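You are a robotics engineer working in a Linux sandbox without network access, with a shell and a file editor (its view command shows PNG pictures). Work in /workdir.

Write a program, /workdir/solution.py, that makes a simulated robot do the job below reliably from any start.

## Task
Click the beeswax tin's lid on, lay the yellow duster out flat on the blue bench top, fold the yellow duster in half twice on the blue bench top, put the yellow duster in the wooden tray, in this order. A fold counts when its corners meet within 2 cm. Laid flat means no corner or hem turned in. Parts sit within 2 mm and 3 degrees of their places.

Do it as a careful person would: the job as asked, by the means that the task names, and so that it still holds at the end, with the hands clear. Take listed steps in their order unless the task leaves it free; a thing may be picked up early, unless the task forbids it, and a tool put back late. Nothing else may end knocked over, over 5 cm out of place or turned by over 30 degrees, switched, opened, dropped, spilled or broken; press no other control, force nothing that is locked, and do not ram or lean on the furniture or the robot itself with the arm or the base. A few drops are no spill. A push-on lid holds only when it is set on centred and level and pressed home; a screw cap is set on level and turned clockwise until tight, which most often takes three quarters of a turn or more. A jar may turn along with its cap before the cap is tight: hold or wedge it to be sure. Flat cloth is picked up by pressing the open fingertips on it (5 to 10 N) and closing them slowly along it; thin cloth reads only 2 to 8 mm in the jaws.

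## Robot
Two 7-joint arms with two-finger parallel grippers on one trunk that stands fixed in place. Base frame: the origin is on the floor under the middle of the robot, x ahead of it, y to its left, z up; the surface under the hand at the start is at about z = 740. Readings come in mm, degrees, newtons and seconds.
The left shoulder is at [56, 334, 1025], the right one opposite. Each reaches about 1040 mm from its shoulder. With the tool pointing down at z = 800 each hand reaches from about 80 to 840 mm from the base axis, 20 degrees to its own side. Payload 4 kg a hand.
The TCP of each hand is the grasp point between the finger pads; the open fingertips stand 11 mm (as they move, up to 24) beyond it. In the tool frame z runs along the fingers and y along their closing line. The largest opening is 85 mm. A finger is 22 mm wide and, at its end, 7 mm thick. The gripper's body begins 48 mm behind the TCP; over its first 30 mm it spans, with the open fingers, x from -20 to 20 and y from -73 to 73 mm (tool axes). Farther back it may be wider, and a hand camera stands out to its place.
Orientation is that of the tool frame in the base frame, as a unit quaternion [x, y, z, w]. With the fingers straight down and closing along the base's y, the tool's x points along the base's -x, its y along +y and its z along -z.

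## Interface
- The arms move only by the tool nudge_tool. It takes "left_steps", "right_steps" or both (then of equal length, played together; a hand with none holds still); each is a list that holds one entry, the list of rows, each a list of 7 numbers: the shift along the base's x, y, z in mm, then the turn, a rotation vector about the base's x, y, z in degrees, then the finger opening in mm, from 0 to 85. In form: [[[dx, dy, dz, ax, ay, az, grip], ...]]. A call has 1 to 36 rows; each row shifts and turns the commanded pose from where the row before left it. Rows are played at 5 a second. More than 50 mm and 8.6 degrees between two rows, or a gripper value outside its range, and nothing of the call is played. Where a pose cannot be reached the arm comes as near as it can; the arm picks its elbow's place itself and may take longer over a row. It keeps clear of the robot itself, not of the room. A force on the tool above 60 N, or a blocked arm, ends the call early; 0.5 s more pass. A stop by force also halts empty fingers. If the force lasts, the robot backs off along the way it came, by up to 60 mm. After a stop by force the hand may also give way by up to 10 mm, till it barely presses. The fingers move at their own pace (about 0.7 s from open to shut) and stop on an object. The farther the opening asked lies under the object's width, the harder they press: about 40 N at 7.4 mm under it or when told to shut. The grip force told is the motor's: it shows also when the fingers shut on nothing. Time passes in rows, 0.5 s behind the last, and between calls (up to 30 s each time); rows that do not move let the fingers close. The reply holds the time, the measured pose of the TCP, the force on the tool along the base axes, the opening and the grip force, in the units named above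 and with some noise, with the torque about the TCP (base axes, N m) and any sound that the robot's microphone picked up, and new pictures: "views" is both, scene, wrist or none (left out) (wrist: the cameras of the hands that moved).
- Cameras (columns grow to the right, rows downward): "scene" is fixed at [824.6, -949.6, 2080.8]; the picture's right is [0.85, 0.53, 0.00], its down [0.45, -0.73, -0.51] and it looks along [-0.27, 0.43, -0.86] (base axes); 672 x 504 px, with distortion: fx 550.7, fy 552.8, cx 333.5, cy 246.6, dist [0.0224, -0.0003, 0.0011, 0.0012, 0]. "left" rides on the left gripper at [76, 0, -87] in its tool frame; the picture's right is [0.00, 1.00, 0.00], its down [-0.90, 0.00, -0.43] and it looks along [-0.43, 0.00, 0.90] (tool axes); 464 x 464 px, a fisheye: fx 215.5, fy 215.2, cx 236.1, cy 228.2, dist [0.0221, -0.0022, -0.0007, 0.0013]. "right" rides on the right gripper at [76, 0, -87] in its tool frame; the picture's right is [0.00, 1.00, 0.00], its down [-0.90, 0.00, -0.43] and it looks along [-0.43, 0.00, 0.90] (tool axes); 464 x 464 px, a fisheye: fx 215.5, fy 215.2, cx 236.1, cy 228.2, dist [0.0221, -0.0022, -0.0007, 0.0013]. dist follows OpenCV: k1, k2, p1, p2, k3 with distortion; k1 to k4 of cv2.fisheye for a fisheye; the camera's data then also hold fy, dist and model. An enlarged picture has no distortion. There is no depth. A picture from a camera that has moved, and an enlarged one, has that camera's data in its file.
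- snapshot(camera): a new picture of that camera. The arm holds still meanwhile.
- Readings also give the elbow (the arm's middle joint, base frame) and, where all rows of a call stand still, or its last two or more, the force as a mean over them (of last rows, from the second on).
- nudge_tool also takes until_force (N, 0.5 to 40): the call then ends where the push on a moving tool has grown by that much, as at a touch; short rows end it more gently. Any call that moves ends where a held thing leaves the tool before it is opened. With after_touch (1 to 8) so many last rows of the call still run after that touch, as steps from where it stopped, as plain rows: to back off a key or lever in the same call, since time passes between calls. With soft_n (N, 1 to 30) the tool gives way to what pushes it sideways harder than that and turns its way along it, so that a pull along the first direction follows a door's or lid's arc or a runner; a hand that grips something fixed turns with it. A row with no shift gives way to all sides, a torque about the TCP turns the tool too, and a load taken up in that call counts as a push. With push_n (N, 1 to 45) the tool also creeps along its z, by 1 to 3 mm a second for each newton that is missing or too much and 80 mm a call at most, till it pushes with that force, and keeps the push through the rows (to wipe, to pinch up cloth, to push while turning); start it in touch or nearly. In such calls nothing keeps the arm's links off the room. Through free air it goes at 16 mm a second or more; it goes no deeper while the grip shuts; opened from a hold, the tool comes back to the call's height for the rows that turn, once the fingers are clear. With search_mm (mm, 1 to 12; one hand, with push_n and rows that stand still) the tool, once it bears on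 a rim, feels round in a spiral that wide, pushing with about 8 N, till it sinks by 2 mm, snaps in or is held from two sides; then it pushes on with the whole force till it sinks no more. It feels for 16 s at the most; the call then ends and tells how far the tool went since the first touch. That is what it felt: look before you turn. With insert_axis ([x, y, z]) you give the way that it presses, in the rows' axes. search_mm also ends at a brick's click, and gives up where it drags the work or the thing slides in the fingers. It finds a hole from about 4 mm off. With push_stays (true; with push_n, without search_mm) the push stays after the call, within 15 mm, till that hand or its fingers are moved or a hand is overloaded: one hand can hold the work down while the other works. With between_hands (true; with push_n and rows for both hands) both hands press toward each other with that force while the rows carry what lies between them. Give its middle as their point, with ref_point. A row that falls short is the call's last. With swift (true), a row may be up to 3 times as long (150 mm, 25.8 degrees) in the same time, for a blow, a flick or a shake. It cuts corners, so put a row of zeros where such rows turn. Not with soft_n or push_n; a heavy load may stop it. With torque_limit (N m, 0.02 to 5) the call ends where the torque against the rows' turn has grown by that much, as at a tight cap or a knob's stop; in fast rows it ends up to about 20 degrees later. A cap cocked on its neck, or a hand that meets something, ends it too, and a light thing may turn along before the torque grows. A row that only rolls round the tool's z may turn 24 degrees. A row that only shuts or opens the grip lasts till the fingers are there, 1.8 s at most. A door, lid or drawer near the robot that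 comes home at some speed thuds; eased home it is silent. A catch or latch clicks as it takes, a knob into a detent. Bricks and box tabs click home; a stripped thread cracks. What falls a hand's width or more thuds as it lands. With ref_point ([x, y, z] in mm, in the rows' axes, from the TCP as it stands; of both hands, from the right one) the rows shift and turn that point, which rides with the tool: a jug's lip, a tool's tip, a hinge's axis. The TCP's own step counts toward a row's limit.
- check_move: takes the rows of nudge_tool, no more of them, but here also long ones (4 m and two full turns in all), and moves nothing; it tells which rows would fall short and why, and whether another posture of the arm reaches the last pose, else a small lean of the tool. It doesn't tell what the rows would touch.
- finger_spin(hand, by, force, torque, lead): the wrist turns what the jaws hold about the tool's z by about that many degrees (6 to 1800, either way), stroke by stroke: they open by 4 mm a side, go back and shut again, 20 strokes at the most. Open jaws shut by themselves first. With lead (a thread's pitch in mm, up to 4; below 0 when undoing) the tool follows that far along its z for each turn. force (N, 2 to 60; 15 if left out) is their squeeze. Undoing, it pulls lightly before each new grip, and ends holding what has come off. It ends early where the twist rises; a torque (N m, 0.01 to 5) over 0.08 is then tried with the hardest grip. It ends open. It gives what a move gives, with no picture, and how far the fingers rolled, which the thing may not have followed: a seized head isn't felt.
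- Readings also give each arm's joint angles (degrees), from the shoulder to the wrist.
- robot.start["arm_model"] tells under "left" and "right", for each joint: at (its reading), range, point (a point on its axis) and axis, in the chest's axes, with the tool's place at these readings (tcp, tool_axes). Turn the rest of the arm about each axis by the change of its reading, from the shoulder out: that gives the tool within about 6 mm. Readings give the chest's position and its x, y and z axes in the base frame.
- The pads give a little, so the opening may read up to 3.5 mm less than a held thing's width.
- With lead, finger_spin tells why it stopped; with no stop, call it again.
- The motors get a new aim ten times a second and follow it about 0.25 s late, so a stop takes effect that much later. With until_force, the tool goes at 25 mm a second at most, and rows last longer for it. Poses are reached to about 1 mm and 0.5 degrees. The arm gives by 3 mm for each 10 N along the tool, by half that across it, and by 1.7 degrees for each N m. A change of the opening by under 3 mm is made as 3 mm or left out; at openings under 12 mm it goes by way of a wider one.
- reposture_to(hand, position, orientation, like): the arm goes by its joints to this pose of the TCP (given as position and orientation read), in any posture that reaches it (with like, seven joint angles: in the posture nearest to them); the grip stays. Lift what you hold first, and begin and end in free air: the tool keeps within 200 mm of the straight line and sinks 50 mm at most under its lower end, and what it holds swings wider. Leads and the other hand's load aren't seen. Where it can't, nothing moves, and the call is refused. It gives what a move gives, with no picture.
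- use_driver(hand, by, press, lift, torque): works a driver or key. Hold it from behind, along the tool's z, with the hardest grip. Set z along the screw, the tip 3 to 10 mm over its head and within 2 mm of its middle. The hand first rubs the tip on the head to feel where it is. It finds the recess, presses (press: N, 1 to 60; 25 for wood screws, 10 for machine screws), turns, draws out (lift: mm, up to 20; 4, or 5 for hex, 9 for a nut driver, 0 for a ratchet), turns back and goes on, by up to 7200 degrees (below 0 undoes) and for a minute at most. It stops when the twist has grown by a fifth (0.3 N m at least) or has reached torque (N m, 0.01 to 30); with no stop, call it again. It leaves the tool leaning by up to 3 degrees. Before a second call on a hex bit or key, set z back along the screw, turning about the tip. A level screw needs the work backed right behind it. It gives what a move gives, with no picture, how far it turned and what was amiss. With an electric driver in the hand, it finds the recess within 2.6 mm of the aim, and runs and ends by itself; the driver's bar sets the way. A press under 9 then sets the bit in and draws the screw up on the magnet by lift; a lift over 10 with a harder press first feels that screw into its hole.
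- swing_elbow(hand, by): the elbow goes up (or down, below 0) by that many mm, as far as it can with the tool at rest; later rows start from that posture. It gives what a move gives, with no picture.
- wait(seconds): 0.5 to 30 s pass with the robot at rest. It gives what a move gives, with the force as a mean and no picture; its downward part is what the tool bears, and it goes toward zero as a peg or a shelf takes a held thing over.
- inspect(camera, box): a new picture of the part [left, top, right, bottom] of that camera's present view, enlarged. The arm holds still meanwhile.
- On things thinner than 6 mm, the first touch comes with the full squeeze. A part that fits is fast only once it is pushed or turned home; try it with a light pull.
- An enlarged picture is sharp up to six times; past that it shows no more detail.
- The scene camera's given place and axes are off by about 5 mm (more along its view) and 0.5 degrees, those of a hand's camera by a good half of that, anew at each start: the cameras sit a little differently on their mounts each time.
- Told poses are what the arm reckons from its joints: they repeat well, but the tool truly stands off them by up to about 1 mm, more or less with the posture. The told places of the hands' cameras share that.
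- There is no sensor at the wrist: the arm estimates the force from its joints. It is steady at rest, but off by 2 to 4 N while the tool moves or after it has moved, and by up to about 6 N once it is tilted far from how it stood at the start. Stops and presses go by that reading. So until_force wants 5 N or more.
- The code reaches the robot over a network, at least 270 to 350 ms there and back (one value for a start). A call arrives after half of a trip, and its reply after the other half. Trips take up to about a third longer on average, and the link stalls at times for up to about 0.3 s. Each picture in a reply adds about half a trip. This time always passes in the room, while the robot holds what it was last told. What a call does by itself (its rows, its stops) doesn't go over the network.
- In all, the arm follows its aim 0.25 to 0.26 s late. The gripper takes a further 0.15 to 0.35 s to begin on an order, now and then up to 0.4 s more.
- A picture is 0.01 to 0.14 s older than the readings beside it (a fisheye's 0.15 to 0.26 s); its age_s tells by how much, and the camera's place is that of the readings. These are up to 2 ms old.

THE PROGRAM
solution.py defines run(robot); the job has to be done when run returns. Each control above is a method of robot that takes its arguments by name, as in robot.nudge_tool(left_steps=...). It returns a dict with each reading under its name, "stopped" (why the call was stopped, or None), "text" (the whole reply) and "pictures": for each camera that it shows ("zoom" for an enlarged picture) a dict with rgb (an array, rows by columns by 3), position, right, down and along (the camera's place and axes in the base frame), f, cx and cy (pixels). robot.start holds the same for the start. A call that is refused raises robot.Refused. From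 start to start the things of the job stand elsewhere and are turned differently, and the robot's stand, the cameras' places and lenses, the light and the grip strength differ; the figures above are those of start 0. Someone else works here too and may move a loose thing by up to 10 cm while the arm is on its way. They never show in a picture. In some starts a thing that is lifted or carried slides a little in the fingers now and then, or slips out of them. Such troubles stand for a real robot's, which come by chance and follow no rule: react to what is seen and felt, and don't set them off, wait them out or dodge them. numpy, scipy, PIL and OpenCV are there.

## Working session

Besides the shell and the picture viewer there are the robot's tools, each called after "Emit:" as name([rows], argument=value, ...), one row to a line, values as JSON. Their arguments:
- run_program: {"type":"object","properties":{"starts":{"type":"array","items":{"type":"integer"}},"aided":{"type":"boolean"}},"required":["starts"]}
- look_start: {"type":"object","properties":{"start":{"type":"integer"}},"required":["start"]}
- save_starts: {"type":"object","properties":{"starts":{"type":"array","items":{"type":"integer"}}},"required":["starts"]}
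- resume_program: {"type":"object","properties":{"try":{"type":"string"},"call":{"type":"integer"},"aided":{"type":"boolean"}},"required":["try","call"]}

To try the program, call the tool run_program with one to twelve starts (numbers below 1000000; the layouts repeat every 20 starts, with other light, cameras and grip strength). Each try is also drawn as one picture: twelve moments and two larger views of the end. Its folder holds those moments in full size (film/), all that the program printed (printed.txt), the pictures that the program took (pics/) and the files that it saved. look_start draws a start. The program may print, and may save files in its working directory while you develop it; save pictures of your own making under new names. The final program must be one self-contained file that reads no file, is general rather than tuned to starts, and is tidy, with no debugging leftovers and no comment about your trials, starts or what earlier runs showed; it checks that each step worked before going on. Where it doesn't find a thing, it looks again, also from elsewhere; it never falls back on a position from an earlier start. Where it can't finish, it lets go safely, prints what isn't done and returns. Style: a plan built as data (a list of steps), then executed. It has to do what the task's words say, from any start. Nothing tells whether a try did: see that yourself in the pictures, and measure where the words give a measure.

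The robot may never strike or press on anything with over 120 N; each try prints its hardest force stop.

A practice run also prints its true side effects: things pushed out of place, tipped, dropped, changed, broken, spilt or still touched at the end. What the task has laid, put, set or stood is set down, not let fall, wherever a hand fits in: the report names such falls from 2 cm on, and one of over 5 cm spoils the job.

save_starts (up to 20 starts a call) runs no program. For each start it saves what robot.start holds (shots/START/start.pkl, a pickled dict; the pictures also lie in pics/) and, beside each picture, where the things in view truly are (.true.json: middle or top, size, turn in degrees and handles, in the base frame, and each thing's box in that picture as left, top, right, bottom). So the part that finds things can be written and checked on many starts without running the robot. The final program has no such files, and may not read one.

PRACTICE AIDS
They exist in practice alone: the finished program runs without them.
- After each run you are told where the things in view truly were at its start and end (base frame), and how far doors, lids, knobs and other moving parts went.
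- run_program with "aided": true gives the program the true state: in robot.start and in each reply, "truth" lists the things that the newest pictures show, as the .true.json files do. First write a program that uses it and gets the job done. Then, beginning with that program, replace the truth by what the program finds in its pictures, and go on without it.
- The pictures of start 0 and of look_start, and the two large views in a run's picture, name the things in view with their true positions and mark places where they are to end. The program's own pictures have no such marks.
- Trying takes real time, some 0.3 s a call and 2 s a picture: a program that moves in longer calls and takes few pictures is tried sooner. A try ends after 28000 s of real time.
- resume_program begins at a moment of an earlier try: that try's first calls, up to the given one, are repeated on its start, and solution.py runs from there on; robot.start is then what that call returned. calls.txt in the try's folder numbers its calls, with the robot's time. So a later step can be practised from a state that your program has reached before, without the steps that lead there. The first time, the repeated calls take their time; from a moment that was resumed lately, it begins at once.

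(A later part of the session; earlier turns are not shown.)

```bash
cd /workdir/dev; cat job.py
```

```text
# ---------------------------------------------------------------- the robot at its bench

class Station(Arms):
    """The arms with their cameras, and what these have seen of the bench."""

    def __init__(self, robot):
        super().__init__(robot)
        self.bench = None
        self.camera_error = {}
        self.gains = {hand: np.ones(3) for hand in HANDS}

    def corrected(self, hand, picture):
        error = self.pose(hand).rotation().apply(self.camera_error.get(hand, np.zeros(3)))
        rgb = picture["rgb"] * self.gains[hand]
        rgb[..., 2] /= np.maximum(rgb[..., 1] / 255, 1.0)  # overexposed yellow must not turn pale
        return dict(picture, rgb=np.clip(rgb, 0, 255).astype(np.uint8), position=picture["position"] - error)

    def snapshot(self, hand):
        return self.corrected(hand, self.call("snapshot", camera=hand)["pictures"][hand])

    def enlarge(self, hand, picture, points):
        pixels = project(picture, points)
        middle, half = (pixels.max(axis=0) + pixels.min(axis=0)) / 2, np.ptp(pixels, axis=0).max() / 2 + 2
        box = np.clip([*(middle - half), *(middle + half)], 0, len(picture["rgb"]) - 1)
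        return self.corrected(hand, self.call("inspect", camera=hand, box=[int(edge) for edge in box])["pictures"]["zoom"])

    def view_from(self, hand, pose):
        """A picture from a pose, with the other hand out of the way."""
        self.move({hand: [pose], other(hand): [parked(other(hand))]}, 300, 16)
        return self.snapshot(hand)

    def reposture(self, hand, pose):
        self.call("reposture_to", hand=hand, position=pose.tcp().tolist(), orientation=pose.rotation().as_quat().tolist(), like=POSTURE)

    def unwind(self):
        """Bring back an arm whose joints have crept towards their ends."""
        for hand in HANDS:
            first, _, third = self.state[hand + "_joint angles"][:3]
            if abs(first) > 100 or abs(third) > 65:
                self.move({hand: [parked(hand)] for hand in HANDS}, 300, 16)
                self.reposture(hand, parked(hand))

    def overview(self, hand, place):
        self.opening[hand] = 85.0
        self.unwind()
        picture = self.view_from(hand, look_pose(hand, place, 300.0))
        self.bench.update(picture)
        return picture

    def survey(self, _):
        """Bring both arms to a posture with room for the wrists, and map the bench."""
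        for hand, y in (("left", 380.0), ("right", -300.0)):
            self.reposture(hand, Pose(np.array([350.0, y, 1010.0]), 0.0, np.zeros(2)))
            self.gains[hand] *= white_balance(self.snapshot(hand))
        self.bench = Bench([self.snapshot(hand) for hand in HANDS])
        self.overview("right", self.bench.spot(280, 0))

    def calibrate(self, hand, place, height, locate, within):
        """Find how a camera sits on its mount: its error turns with the hand, while a thing stays put."""
        if hand in self.camera_error:
            return
        axes, places = [], []
        for turn in (85, 0, -85):
            places.append(locate(self.view_from(hand, look_pose(hand, place, height, [turn]))))
            axes.append(np.c_[np.eye(2), self.pose(hand).rotation().as_matrix()[:2, :2]])
        solution = np.linalg.lstsq(np.vstack(axes), np.ravel(places), rcond=None)[0]
        if abs(np.vstack(axes) @ solution - np.ravel(places)).max() > within:
            raise Setback("something moved while the camera was being checked")
        self.camera_error[hand] = np.r_[solution[2:], 0.0]

    def make_safe(self):
        """Set down whatever is held, on the bench, and lift the open hands."""
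        holding = [hand for hand in HANDS if self.opening[hand] < self.gap(hand) - 1.5]
        if holding and max(self.height(hand) for hand in holding) > 20:
            now = {hand: self.pose(hand) for hand in holding}
            middle = np.mean([pose.tip[:2] for pose in now.values()], axis=0)
            spots = middle + np.mgrid[-400:401:20, -400:401:20].reshape(2, -1).T
            spot = min(spots, key=lambda spot: norm(spot - middle) + 20 * sum(
                max(70 - self.bench.clearance(pose.tip[:2] + spot - middle), 0) for pose in now.values()))
            now = {hand: pose.shifted(np.r_[spot - middle, max(BENCH + 45 - pose.tip[2], 0)]) for hand, pose in now.items()}
            self.play(self.rows({hand: [pose] for hand, pose in now.items()}, 120.0, 8.0))
            self.lower({hand: free_pose(hand, above(pose.tip, 0), pose.yaw) for hand, pose in now.items()})
        for hand in holding:
            self.stay([hand], 1, min(self.gap(hand) + 25, 85.0))
        low = [hand for hand in HANDS if self.height(hand) < 120]
        if low:
            self.lift(low, 110)


class Tin:
    """The beeswax tin and its lid; the left hand's work."""

    HAND = "left"

    def __init__(self, station):
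        self.station = station
        self.shut = False

    def look(self):
        """The places of the tin and the lid, unless the tin is shut."""
        station, found = self.station, {}
        for back, aside in ((140, 330), (200, 160), (140, 470), (330, 330), (200, -100)):
            if self.shut or len(found) == 2:
                return found
            spot = station.bench.spot(back, aside)
            for disc in find_discs(station.overview(self.HAND, spot), station.bench, spot, (LID + TIN) / 2, 420.0):
                found.setdefault("lid" if disc.lettered else "tin", disc.place)
        return found

    def middle(self, picture, near, height):
        box = [above(near + heading(angle) * 38, height) for angle in range(0, 360, 45)]
        return disc_middle(self.station.enlarge(self.HAND, picture, np.array(box)), near, height)

    def pick_out(self, picture, near, height, lettered):
        for disc in find_discs(picture, self.station.bench, near, height, 160.0):
            if disc.lettered == lettered:
                return disc.place
        raise Setback("the tin or its lid is not where it was seen")

    def sight(self, place, height, lettered):
        """The exact middle of the lid or the tin, seen from close above, and the picture."""
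        for _ in range(4):
            picture = self.station.view_from(self.HAND, look_pose(self.HAND, place, height + 15))
            place, aimed = self.pick_out(picture, place, height, lettered), place
            if norm(place - aimed) < 5:
                return self.middle(picture, place, height), picture
        raise Setback("the tin or its lid does not stay put")

    def upright(self, place, height):
        return Pose(above(place, height), self.station.pose(self.HAND).yaw, np.zeros(2))

    def seat(self, picture):
        """Where the lid seems to sit in the jaws, in the hand's own axes."""
        pose = self.station.pose(self.HAND)
        offset = self.middle(picture, pose.tip[:2], pose.tip[2] - BENCH + LID + 1) - pose.tip[:2]
        return pose.rotation().inv().apply(np.r_[offset, 0.0])

    def take_lid(self, place, top):
        station, hand = self.station, self.HAND
        station.opening[hand] = 78.0
        station.move({hand: [self.upright(place, top + 15)]})
        station.lower({hand: self.upright(place, top - LID - 1)})
        if station.height(hand) > top - LID + 1:
            raise Setback("the fingers met something on their way to the lid")
        station.stay([hand], 2, 50.0)
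        if not 55 < station.gap(hand) < 64:
            raise Setback("the jaws missed the lid")

    def set_lid(self, place):
        station, hand = self.station, self.HAND
        station.sounds = ""
        station.move({hand: [self.upright(place, TIN + 14)]})
        station.move({hand: [self.upright(place, TIN + 7)]}, 60)
        station.lower({hand: self.upright(place, TIN - 14)}, 6.0)
        station.stay([hand], 8, push_n=20)
        station.stay([hand], 1, 74.0)
        station.lift([hand], 35)

    def press_home(self, place):
        """Press the lid's middle with the shut fingertips; returns how high its top then is."""
        station, hand = self.station, self.HAND
        station.opening[hand] = 0.0
        station.move({hand: [self.upright(station.pose(hand).tip, 52), self.upright(place, 52)]}, 60)
        station.lower({hand: self.upright(place, SHUT_TIN - 5)}, 6.0)
        station.stay([hand], 10, push_n=36)
        top = station.height(hand)
        station.lift([hand], 35)
        station.opening[hand] = 85.0
        return top

    def close(self, found):
        station, hand = self.station, self.HAND
        if "lid" not in found:
            raise Setback("the lid is nowhere to be seen")
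        if "tin" in found:
            station.calibrate(hand, found["lid"], 120.0, lambda picture: self.middle(
                picture, self.pick_out(picture, found["lid"], LID, True), LID), 1.5)
            self.take_lid(self.sight(found["lid"], LID, True)[0], LID)
            seat = self.seat(station.snapshot(hand))
            station.lift([hand], 40)
            tin, picture = self.sight(found["tin"], TIN, False)
            if norm(self.seat(picture) - seat) > 4 or station.gap(hand) < 55:
                raise Setback("the lid slid in the jaws")
            self.set_lid(tin)
            found["lid"] = tin
        lid = self.sight(found["lid"], SHUT_TIN + 4, True)[0]
        top = self.press_home(lid)
        if -2 < top - SHUT_TIN < (1.8 if "snap" in station.sounds else 0.9):
            self.shut, station.bench.tin = True, lid
        elif top > SHUT_TIN:
            self.take_lid(self.sight(lid, top, True)[0], top)
            station.lift([hand], 15)
            raise Setback("the lid did not go home")


class Laundry:
    """The duster, from its heap to the tray."""

    def __init__(self, station):
        self.station = station
        self.place = None       # where the duster was last seen or laid
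        self.seen = None        # how it looked, as long as it has not been touched since
        self.lies_in = None     # the tray, if it was seen in that
        self.trays = []         # the tray, each time that it was found
        self.used = []          # places where it has just been held
        self.shares = []        # how open it was before each move towards flat
        self.slid_in = False    # whether the last move slid it back onto the bench
        self.strokes = 0        # how often it has been slid to the tray's wall since it was put there
        self.chance = np.random.default_rng(0)

    # -------- looking

    def search(self):
        bench = self.station.bench
        spots = [bench.spot(back, aside) for back, aside in ((150, 0), (330, 0), (200, -330), (200, 330), (40, 0))]
        for spot in spots if self.place is None else [self.place] + spots:
            hand = "left" if spot[1] > -240 else "right"
            picture = self.station.overview(hand, spot)
            with contextlib.suppress(Setback):
                return hand, spot, picture, Duster(TopView([picture], spot - 450, spot + 450, 2.0), bench)
        raise DeadEnd("the duster is nowhere to be seen")

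    def look(self):
        """The duster as it lies now, seen from straight above."""
        station = self.station
        if self.seen is not None:
            return self.seen
        for _ in range(3):
            hand, spot, picture, rough = self.search()
            self.place = (rough.outline.min(axis=0) + rough.outline.max(axis=0)) / 2
            if norm(self.place - spot) < 80:
                break
        count = 1 if np.ptp(rough.outline, axis=0).max() < 260 else 4
        spots = rough.view.points[rough.view.grown(rough.mask, 16)]
        sector = (np.degrees(np.arctan2(*(spots - self.place).T[::-1])) - station.pose(hand).yaw) % 360 * count // 360
        pictures = [station.enlarge(hand, picture, np.c_[part, np.full(len(part), BENCH)])
                    for part in (spots[sector == index] for index in range(count)) if len(part) > 50]
        self.seen = Duster(TopView([picture] + pictures, spots.min(axis=0) - 35, spots.max(axis=0) + 35), station.bench)
        tray = find_tray(picture, self.seen.centre) if self.trays else None
        self.lies_in = tray if tray and tray.match > 0.45 and tray.beyond(self.seen.outline).max() < 5 else None
        return self.seen

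    def has_moved(self, duster, hand):
        """Whether a hand that hovers over the duster sees it lie otherwise than it was seen."""
        before = duster.view
        now = TopView([self.station.snapshot(hand)], before.low, before.points[-1, -1] + before.step / 2, before.step)
        near = now.seen & (norm(now.points - now.eye[:2]) < 170)
        gone = now.blue & before.grown(duster.mask, -12)
        come = now.yellow & before.blue & ~before.grown(duster.mask, 30)
        return (near & (gone | come)).sum() * now.step ** 2 > 500

    def find_tray(self):
        station = self.station
        spots = [station.bench.spot(back, aside) for back, aside in ((150, -390), (250, -300), (150, -480))]
        for spot in [tray.centre for tray in self.trays[-1:]] + spots:
            tray = find_tray(station.overview("right", spot), spot)
            if tray.match > 0.55:
                self.trays.append(tray)
                return tray
        raise Setback("the tray is nowhere to be seen")

    def is_late(self):
        return self.station.state["time"] > PATIENCE

    def is_flat(self, duster):
        """A corner that stands up shows as a short one; the longer that lasts, the more of it is borne."""
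        return duster.lies_open() and (duster.worst_corner()[0] < 9 + len(self.shares) / 2 or self.is_late())

    def is_folded(self, duster):
        return duster.folded_twice() and (duster.corner_spread() < SPREAD_ON_BENCH or self.is_late())

    def needs_squaring(self, duster):
        """Whether the top layer is short, by no more than strokes can mend that do not push the tray out of place."""
        return (norm(self.lies_in.centre - self.trays[0].centre) < 30 and self.strokes < 3
                and SHORT < max(side.short for side in duster.open_sides()) < 32)

    def is_put_away(self, duster):
        return (self.lies_in is not None and duster.folded_twice()
                and (duster.corner_spread() < SPREAD_IN_TRAY or self.needs_squaring(duster) or self.is_late()))

    def is_squared(self, duster):
        return self.is_put_away(duster) and duster.corner_spread() < SPREAD_IN_TRAY and not self.needs_squaring(duster)

    # -------- handling

    def first_possible(self, carries):
        self.seen = None
        for carry in itertools.islice(carries, 14):
            route = [{hand: pose.shifted(UP * 90) for hand, pose in carry.poses.items()}, carry.poses, *carry.route]
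            if self.station.can_move({hand: [poses.get(hand, parked(hand)) for poses in route] for hand in HANDS}):
                return carry
        raise Setback("the hands cannot get at the duster")

    def press_on(self, carry, duster, force=PRESS):
        """Bring the open fingertips down on the duster, making sure that it still lies as it was seen."""
        station, poses = self.station, carry.poses
        station.opening.update({hand: bite.opening for hand, bite in carry.bites.items()})
        paths = {hand: [poses[hand].shifted(UP * by) if hand in poses else parked(hand) for by in (90, 36)] for hand in HANDS}
        station.move(paths, [300, 200], 16)
        if duster.area > 0.6 * DUSTER ** 2 or duster.is_packet():
            if any(self.has_moved(duster, hand) for hand in poses):
                raise Setback("the duster has been moved")
        station.lower(poses, force + 2.5)
        station.stay(poses, 5, push_n=force)
        if max(station.height(hand) for hand in poses) > 22:
            raise Setback("something hard lies under the fingers")

    def slide(self, carry, force, speed):
        """Slide the duster along with the fingertips that press on it."""
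        station, self.place = self.station, carry.goal
        sunk = {hand: station.pose(hand).tip - pose.tip for hand, pose in carry.poses.items()}
        paths = {hand: [poses[hand].shifted(by) for poses in carry.route] for hand, by in sunk.items()}
        station.play(station.rows(paths, speed, 8.0), push_n=force)
        station.lift(carry.bites)

    def pinch(self, carry, duster, thickest=26.0, firm=False):
        """Press the open fingertips on the cloth and close them along it. Jaws that have stopped early
        shut once more, just clear of the bench."""
        station, bites = self.station, carry.bites
        self.press_on(carry, duster)
        station.opening.update(dict.fromkeys(bites, 0.0))
        station.play({hand: [[*(bite.way * bite.opening * bite.lead * share), 0.1 * sway, 0, 0, 0, 0]
                             for share, sway in ((0.35, 1), (0.35, -1), (0.2, 1), (0.08, -1), (0.02, 1), (0, -1))]
                      for hand, bite in bites.items()}, push_n=PRESS)
        if max(station.gap(hand) for hand in bites) > 20:
            station.stay(bites, 4, push_n=PRESS)
        station.play({hand: [[0, 0, 4 + 0.3 * PRESS, 0, 0, 0, 0], [0] * 7] for hand in bites})
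        for _ in range(2):
            weak = [hand for hand in bites if station.squeeze(hand) < max(8, 0.8 * station.strongest * firm)]
            if weak:
                station.opening.update({hand: max(station.gap(hand) + 0.5, 4.0) for hand in weak})
                station.stay(weak)
                station.stay(weak, 1, 0.0)
        if not all(1.0 < station.gap(hand) < thickest for hand in bites):
            station.opening.update({hand: station.gap(hand) + 25 for hand in bites})
            station.stay(bites)
            raise Setback("the pinch did not take the cloth well")

    def follow(self, route):
        """Carry cloth along a route. If a hand loses its hold, the rest is set down without leaving the bench."""
        station, lead = self.station, next(iter(route[0]))
        for _ in range(5):
            if min(station.gap(hand) for hand in route[0]) < 1.0:
                route = [poses for poses in route[:-1] if poses[lead].tip[0] > station.bench.front + 40] + route[-1:]
            corners = [station.pose(lead).tip] + [poses[lead].tip for poses in route]
            reply = station.play(station.rows({hand: [poses[hand] for poses in route] for hand in route[0]}, 180.0, 12.0))
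            if not let_go(reply):
                break
            here = station.pose(lead).tip
            route = route[np.argmin([norm(here - a) + norm(here - b) - norm(a - b) for a, b in zip(corners, corners[1:])]):]
        if reply["stopped"]:
            raise Setback(reply["stopped"])

    def stretch(self, carry):
        """Draw the hands apart until the cloth between them is taut; returns whether it is."""
        station, whole_hem = self.station, WIDEST - 25 < carry.width < WIDEST + 8
        if carry.width > WIDEST - 8:
            return whole_hem
        carry.width = WIDEST
        station.play(station.rows({hand: [pose] for hand, pose in carry.poses_at(*carry.hung).items()}, 12.0, 8.0), until_force=6.0)
        width = norm(station.pose("left").tip - station.pose("right").tip)
        if width < WIDEST - 4:
            carry.width = max(width - 10, NARROWEST)
        return whole_hem or width < WIDEST - 4

    def set_down(self, carry):
        """Follow the route, then open the fingers and draw them off forward, so that the ridge between them lies down."""
        station = self.station
        self.place, self.used = carry.goal, [pose.tip[:2] for pose in carry.route[-1].values()]
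        self.follow(carry.route)
        station.opening.update({hand: station.gap(hand) + 20 for hand in carry.bites})
        station.stay(carry.bites)
        station.move({hand: [station.pose(hand).shifted(np.r_[carry.ahead * 34, 10])] for hand in carry.bites}, 80)
        station.lift(carry.bites)

    # -------- the steps

    def spreading_carries(self, duster, y):
        """Carries that open the duster further, the most promising first. The longer it has not opened, the more they vary."""
        bench, share = self.station.bench, duster.area / DUSTER ** 2
        self.shares.append(share)
        gains = np.diff(np.maximum.accumulate(self.shares), prepend=0) > 0.03
        stale = len(gains) - 1 - np.flatnonzero(gains)[-1]
        tips = list(tip_bites(duster, bench, self.used, SHALLOW if stale % 2 else 46.0))
        dog_eared = self.slid_in and duster.hemmed.mean() > 0.92 and stale % 3 < 2
        pairs = []
        for promise, bites, width in [*hem_pairs(duster, bench), *tip_pairs(duster, tips)] if share > 0.33 else []:
            if dog_eared and min(norm(bite.point - duster.worst_corner()[1]) for bite in bites) < 120:
                promise += 220 * (width > WHOLE_HEM)
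            pairs.append((promise + 12 * min(stale, 4) * self.chance.normal(), bites, width))
        for promise, bites, width in sorted(pairs, key=lambda pair: -pair[0])[:7]:
            if promise > 110 + 15 * (stale % 4) * (share < 0.75):
                yield from hang_carries(bench, y, bites, width, share > NEARLY_OPEN)
        flip = share > 0.4 and duster.inner_hem.sum() < 250
        singles = sorted(itertools.chain(*tips), key=lambda entry: -entry[0] - 0.4 * norm(entry[1].point - duster.centre))
        middle = duster.view.points[ndimage.maximum_position(duster.depth)]
        for bite in [bite for _, bite in singles[:4]] + [Bite(middle, heading(90), 44.0, 0.0)]:
            yield from single_carries(bench, bite, flip)

    def slide_in(self, duster):
        carry = self.first_possible(draw_in(duster, self.station.bench))
        self.press_on(carry, duster)
        self.slid_in = True
        self.slide(carry, 5.0, 60.0)

    def spread(self, duster):
        """One move towards a flat duster."""
        bench, y = self.station.bench, lane(self.station.bench)
        if duster.overhangs(bench) and not self.slid_in:
            return self.slide_in(duster)
        carry = self.first_possible(self.spreading_carries(duster, y))
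        self.used += [bite.point for bite in carry.bites.values()]
        self.slid_in = False
        self.pinch(carry, duster)
        if len(carry.bites) == 2:
            self.follow(carry.route)
            square = self.stretch(carry) and carry.width > WHOLE_HEM and duster.area > NEARLY_OPEN * DUSTER ** 2
            carry.route = [carry.poses_at(*carry.hung)]
            (lay_forward if square else lay_back)(carry, bench, y)
        self.set_down(carry)

    def fold(self, duster, carries, **grip):
        carry = self.first_possible(carries(duster, self.station.bench))
        self.shares, self.slid_in = [], False
        self.pinch(carry, duster, **grip)
        self.set_down(carry)

    def fold_once(self, duster):
        self.fold(duster, first_folds, thickest=8.0)

    def fold_again(self, duster):
        self.fold(duster, second_folds, thickest=18.0, firm=True)

    def put_away(self, duster):
        carry = self.first_possible(tray_carries(duster, self.find_tray()))
        self.strokes = 0
        self.pinch(carry, duster, firm=True)
        self.set_down(carry)

    def square(self, duster):
        """One stroke to the tray's wall, for which the right hand's camera has to be checked first."""
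        station, tray = self.station, self.lies_in
        if not self.needs_squaring(duster):
            raise DeadEnd("the corners lie too far apart, and there is no time to fold afresh")
        if "right" not in station.camera_error:
            self.seen = None
            return station.calibrate("right", tray.centre, 300.0, lambda picture: find_tray(picture, tray.centre).centre, 3.0)
        self.strokes += 1
        carry = self.first_possible(wall_strokes(duster, tray))
        self.press_on(carry, duster, 4.0)
        self.slide(carry, 4.0, 30.0)


# ---------------------------------------------------------------- the plan

Step = namedtuple("Step", "goal look done ready act tries")


def make_plan(station):
    """Each step looks; if it is done the next follows, if it cannot begin the one before is taken up again."""
    tin, laundry = Tin(station), Laundry(station)

    def always(_):
        return True

    return [
        Step("find the bench", lambda: station.bench, bool, always, station.survey, 3),
        Step("click the tin's lid on", tin.look, lambda _: tin.shut, always, tin.close, 8),
        Step("lay the duster out flat", laundry.look, laundry.is_flat, always, laundry.spread, 120),
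        Step("fold the duster in half", laundry.look, Duster.folded_once, laundry.is_flat, laundry.fold_once, 24),
        Step("fold the duster in half again", laundry.look, laundry.is_folded, Duster.folded_once, laundry.fold_again, 20),
        Step("put the duster in the tray", laundry.look, laundry.is_put_away, laundry.is_folded, laundry.put_away, 12),
        Step("square the duster's corners", laundry.look, laundry.is_squared, laundry.is_put_away, laundry.square, 24),
    ]


def run(robot):
    station = Station(robot)
    plan = make_plan(station)
    tries = [0] * len(plan)
    index = 0
    while index < len(plan):
        step = plan[index]
        try:
            sight = step.look()
            if step.done(sight):
                index += 1
            elif not step.ready(sight):
                index -= 1
            elif tries[index] >= step.tries or station.state["time"] > TIME_LIMIT:
                break
            else:
                step.act(sight)
                tries[index] += 1
        except (Setback, robot.Refused) as trouble:
            print(f"{step.goal}: {trouble}")
            tries[index] += 1
            with contextlib.suppress(Setback, robot.Refused):
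                station.make_safe()
            if tries[index] > step.tries:
                break
        except DeadEnd as trouble:
            print(f"{step.goal}: {trouble}")
            break
    with contextlib.suppress(Setback, robot.Refused):
        station.move({hand: [parked(hand)] for hand in HANDS})
    print("Not done: " + "; ".join(step.goal for step in plan[index:]) if plan[index:] else "Done.")
```

```bash
cd /workdir/dev; cat core.py
```

```text
"""Close the beeswax tin, lay the duster flat, fold it twice and put it in the tray.

Lengths are in mm and angles in degrees, in the robot's base frame.
"""
import contextlib
import functools
import itertools
from collections import namedtuple

import cv2
import numpy as np
from scipy import ndimage
from scipy.spatial.transform import Rotation

HANDS = ("left", "right")
SIDE = {"left": 1, "right": -1}
SHOULDER = {"left": np.array([60.0, 330.0, 1025.0]), "right": np.array([60.0, -330.0, 1025.0])}
UP = np.array([0.0, 0.0, 1.0])
FINGER = 23.0           # from the TCP to the ends of the shut fingers
WRIST = 333.0           # from there back to the wrist
REACH = (275.0, 705.0)  # comfortable distances of the wrist from its shoulder
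CAMERA = 76.0           # how far a hand's camera stands out from the fingers' axis
CAMERA_BACK = 110.0     # how far it sits behind the fingertips
HAND_WIDTH = 196.0      # the room that a hand needs there
BENCH = 740.0           # height of the bench top
BENCH_DEPTH = 570.0     # how far back from its front edge it may be used
LID, TIN, SHUT_TIN = 11.0, 28.0, 30.0    # heights of the lid, the tin, and both together
TRAY = np.array([235.0, 245.0])          # the tray's size across and along the bench
TRAY_RIM, TRAY_FLOOR, TRAY_WALL = 30.0, 5.0, 6.0  # its heights, and the thickness of its walls
DUSTER = 330.0                           # length of the duster's side
BENCH_TINT = np.array([0.73, 1.0, 1.12])  # colour of the bench top, as shares of its green
HEM_TINT = np.array([0.82, 0.35, 0.88])  # colour of the duster's hem, as shares of its yellow
LANDING = 14.0          # height of the fingertips when they let go of a fold
PRESS = 7.5             # newtons on the fingertips while they pinch
CREEP = 0.13            # slack that slanting fingers leave between two hands, for each degree
SHALLOW = 40.0          # a pinch this narrow takes only the top layer
NARROWEST, WIDEST = 112.0, 290.0  # how far apart two hands may hold the duster
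WHOLE_HEM = 210.0       # held this far apart, it hangs by a whole hem
NEARLY_OPEN = 0.68      # covering this share of its full area, it may be laid towards the front edge
POSTURE = [0, 10, 0, 100, 0, 70, 0]  # joint angles that leave every joint room
SPREAD_ON_BENCH = 13.5  # how far apart the folded corners may seem there, where the lowest is hidden
SPREAD_IN_TRAY = 20.0   # the same in the tray, where the lowest shows
SHORT = 12.5            # a top layer that falls short by more than this is squared up
PATIENCE = 1800.0       # seconds after which an untidy fold is no longer made afresh
TIME_LIMIT = 2200.0     # seconds after which the job is given up


class Setback(Exception):
    """An attempt went wrong in a way that a fresh look and another try may mend."""


class DeadEnd(Exception):
    """Further tries would be of no use."""


# ---------------------------------------------------------------- geometry

def norm(v):
    return np.linalg.norm(v, axis=-1)


def unit(v):
    return np.asarray(v, float) / max(norm(v), 1e-9)


def heading(angle):
    return np.array([np.cos(np.radians(angle)), np.sin(np.radians(angle))])


def azimuth(v):
    return float(np.degrees(np.arctan2(v[1], v[0])))


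def wrap(angle):
    return (angle + 180.0) % 360.0 - 180.0


def across(v):
    """The vector turned a quarter turn to the left."""
    return np.array([-v[1], v[0]])


def above(xy, height):
    return np.array([xy[0], xy[1], BENCH + height])


def other(hand):
    return HANDS[1 - HANDS.index(hand)]


class Pose(namedtuple("Pose", "tip yaw lean")):
    """A hand's pose: where its fingertips are, the azimuth of its camera's side,
    and the level vector (in degrees) by which its fingers lean off straight down."""

    def rotation(self):
        tilt = Rotation.from_rotvec([self.lean[1], -self.lean[0], 0.0], degrees=True)
        return tilt * Rotation.from_euler("xz", [180.0, self.yaw], degrees=True)

    def behind(self, by):
        return self.tip - self.rotation().apply([0.0, 0.0, by])

    def tcp(self):
        return self.behind(FINGER)

    def shifted(self, by):
        return Pose(self.tip + by, self.yaw, self.lean)

    def towards(self, other, share):
        return Pose(*(a + (b - a) * share for a, b in zip(self, other)))


def outward(hand, point):
    """Azimuth from the shoulder to a point; the wrist's roll is centred with the camera on this side."""
    return azimuth(point[:2] - SHOULDER[hand][:2])


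def overreach(hand, tip, lean):
    angle = np.radians(norm(lean))
    wrist = tip - WRIST * np.r_[np.sin(angle) * unit(lean), -np.cos(angle)]
    distance = norm(wrist - SHOULDER[hand])
    return max(distance - REACH[1], REACH[0] - distance, 0.0)


def free_pose(hand, tip, yaw, aside=(0.0, 0.0)):
    """The most upright pose that reaches a point with ease, leaning along the arm and by `aside`."""
    way = heading(outward(hand, tip))
    least = (tip[2] - 1030.0) / 4.5
    leans = [way * angle + aside for angle in sorted(np.arange(least if least > 0 else -25.0, 66.0), key=abs)]
    return Pose(tip, yaw, min(leans, key=lambda lean: overreach(hand, tip, lean)))


def level_poses(hand, tip, yaw):
    """Poses that reach a point with both fingertips equally high, the most upright first."""
    leans = [heading(yaw) * angle for angle in sorted(range(-42, 43, 2), key=abs)]
    return [Pose(tip + UP * 0.19 * norm(lean), yaw, lean) for lean in leans if overreach(hand, tip, lean) == 0]


def apart(first, second):
    """Whether two hands have room for each other's cameras, side by side or one over the other."""
    staggered = abs(norm(first.lean) - norm(second.lean)) >= 30
    return norm(first.behind(CAMERA_BACK) - second.behind(CAMERA_BACK)) >= HAND_WIDTH - 48 * staggered


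def side_by_side(choices):
    """The most upright poses, one from each hand's list, that keep the hands apart; or None."""
    fitting = [poses for poses in itertools.product(*choices.values()) if len(poses) == 1 or apart(*poses)]
    return dict(zip(choices, min(fitting, key=lambda poses: sum(pose.lean @ pose.lean for pose in poses)))) if fitting else None


def splay(reach):
    """The lean that keeps a hand clear of the other, when it is so far from the middle between them."""
    return np.degrees(np.arcsin(max(HAND_WIDTH / 2 + 2 - reach, 0.0) / CAMERA_BACK))


def yaw_for(hand, point, closing, then=0.0):
    """The yaw that closes the jaws along a direction and leaves room to turn on by `then`."""
    centre = outward(hand, point) - then / 2
    return centre + (azimuth(closing) - centre) % 180.0 - 90.0


def parked(hand):
    tip = np.array([400.0, 480.0 * SIDE[hand], 1030.0])
    return Pose(tip, outward(hand, tip), np.zeros(2))


def look_pose(hand, place, height, turns=(0, 50, -50, 90, -90)):
    """A pose from which the hand's camera sees a place from above, clear of the fingers."""
    way = heading(outward(hand, place))
    poses = []
    for lean, turn in itertools.product(range(0, 46, 3), turns):
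        pose = Pose(above(place - way * height * np.tan(np.radians(lean)), height), azimuth(way) + turn, way * lean)
        pose = pose.shifted(np.r_[-CAMERA * heading(pose.yaw), 0.0])
        poses.append((overreach(hand, pose.tip, pose.lean) + 0.01 * lean + 0.0001 * abs(turn), pose))
    return min(poses, key=lambda entry: entry[0])[1]


# ---------------------------------------------------------------- moving

def let_go(reply):
    """Whether a call ended only because something slipped from between the fingers."""
    return "left the tool" in (reply["stopped"] or "")


class Arms:
    """The robot's two arms, moved through lists of poses."""

    def __init__(self, robot):
        self.robot = robot
        self.state = dict(robot.start)
        self.opening = {hand: 85.0 for hand in HANDS}
        self.sounds = ""
        self.strongest = 0.0    # the hardest grip felt so far

    def call(self, control, **arguments):
        reply = getattr(self.robot, control)(**arguments)
        self.state.update(reply)
        self.strongest = max(self.strongest, *map(self.squeeze, HANDS))
        self.sounds += "".join(line for line in reply["text"].splitlines() if "heard" in line)
        return reply

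    def gap(self, hand):
        return self.state[hand + "_finger_gap"]

    def squeeze(self, hand):
        return self.state[hand + "_grip_force"]

    def pose(self, hand):
        rotation = Rotation.from_quat(self.state[hand + "_orientation"])
        along = rotation.apply(UP)
        tip = np.array(self.state[hand + "_position"]) + FINGER * along
        lean = unit(along[:2]) * np.degrees(np.arccos(np.clip(-along[2], -1, 1)))
        yaw = azimuth((rotation * Pose(tip, 0.0, lean).rotation().inv()).apply([1.0, 0.0, 0.0]))
        centre = outward(hand, tip)
        return Pose(tip, centre + wrap(yaw - centre), lean)

    def rows(self, paths, speed, turn, tilting=8.0):
        """Rows that lead each hand through its poses, the hands keeping in step."""
        now = {hand: self.pose(hand) for hand in paths}
        rows = {hand: [] for hand in paths}
        legs = [dict(zip(paths, poses)) for poses in zip(*paths.values())]
        for leg, pace in zip(legs, np.broadcast_to(speed, len(legs))):
            count = 1
            for hand, goal in leg.items():
                tilt = norm(goal.lean - now[hand].lean)
                swing = np.hypot(goal.yaw - now[hand].yaw, tilt)
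                count = max(count, 5 * norm(goal.tip - now[hand].tip) / pace, swing / turn, tilt / tilting)
            shares = np.linspace(0, 1, int(np.ceil(count)) + 1)
            for hand, goal in leg.items():
                poses = [now[hand].towards(goal, share) for share in shares]
                for a, b in zip(poses, poses[1:]):
                    spin = (b.rotation() * a.rotation().inv()).as_rotvec(degrees=True)
                    rows[hand].append([*(b.tcp() - a.tcp()), *spin, self.opening[hand]])
                now[hand] = goal
        return rows

    @staticmethod
    def steps(rows, part=slice(None)):
        return {hand + "_steps": [np.round(own[part], 3).tolist()] for hand, own in rows.items()}

    def play(self, rows, **options):
        every = np.concatenate(list(rows.values()))
        if norm(every[:, :3]).max() > 49.5 or norm(every[:, 3:6]).max() > 8.5:
            options["swift"] = True
        for first in range(0, len(every) // len(rows), 36):
            reply = self.call("nudge_tool", **self.steps(rows, slice(first, first + 36)), **options)
            if reply["stopped"]:
                break
        return reply

    def miss(self, goals):
        return max(norm(self.pose(hand).tip - goal.tip) for hand, goal in goals.items())

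    def move(self, paths, speed=200.0, turn=8.0):
        """Move through free air; a move that is cut short is a setback."""
        goals = {hand: path[-1] for hand, path in paths.items()}
        reply = self.play(self.rows(paths, speed, turn))
        if let_go(reply) or not reply["stopped"] and self.miss(goals) > 8:
            reply = self.play(self.rows({hand: [goal] for hand, goal in goals.items()}, 100.0, turn))
        if reply["stopped"] or self.miss(goals) > 25:
            raise Setback(reply["stopped"] or "an arm fell short of its goal")

    def lower(self, poses, force=8.0):
        """Go slowly to poses, ending early at a touch."""
        self.play(self.rows({hand: [pose] for hand, pose in poses.items()}, 25.0, 8.0), until_force=force)

    def lift(self, hands, by=80.0):
        """Raise the hands; two of them also draw apart."""
        now = {hand: self.pose(hand) for hand in hands}
        middle = np.mean([pose.tip[:2] for pose in now.values()], axis=0)
        self.move({hand: [pose.shifted(UP * min(by, 40)),
                          free_pose(hand, pose.tip + np.r_[30 * unit(pose.tip[:2] - middle), by], pose.yaw, pose.lean)]
                   for hand, pose in now.items()})

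    def height(self, hand):
        return self.pose(hand).tip[2] - BENCH

    def can_move(self, paths):
        reply = self.call("check_move", **self.steps(self.rows(paths, 2000.0, 60.0, 60.0)))
        return "short" not in reply["text"]

    def stay(self, hands, count=1, opening=None, **options):
        """Rows that stand still, to press or to work the fingers."""
        if opening is not None:
            self.opening.update(dict.fromkeys(hands, opening))
        return self.play({hand: [[0.0] * 6 + [self.opening[hand]]] * count for hand in hands}, **options)


# ---------------------------------------------------------------- seeing

def project(picture, points):
    """Pixel coordinates of points in the base frame."""
    axes = np.array([picture["right"], picture["down"], picture["along"]])
    local = (points - np.asarray(picture["position"])) @ axes.T
    k = picture.get("dist")
    if picture.get("model") == "fisheye":
        radius = norm(local[..., :2]) + 1e-9
        angle = np.arctan2(radius, local[..., 2])
        scale = angle * np.polyval([k[3], k[2], k[1], k[0], 1.0], angle ** 2) / radius
    else:
        scale = 1.0 / np.maximum(local[..., 2], 1e-3)
        if picture.get("model") == "radial":
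            scale = scale * np.polyval([k[1], k[0], 1.0], (norm(local[..., :2]) * scale) ** 2)
    focal = [picture["f"], picture.get("fy", picture["f"])]
    return local[..., :2] * scale[..., None] * focal + [picture["cx"], picture["cy"]]
```

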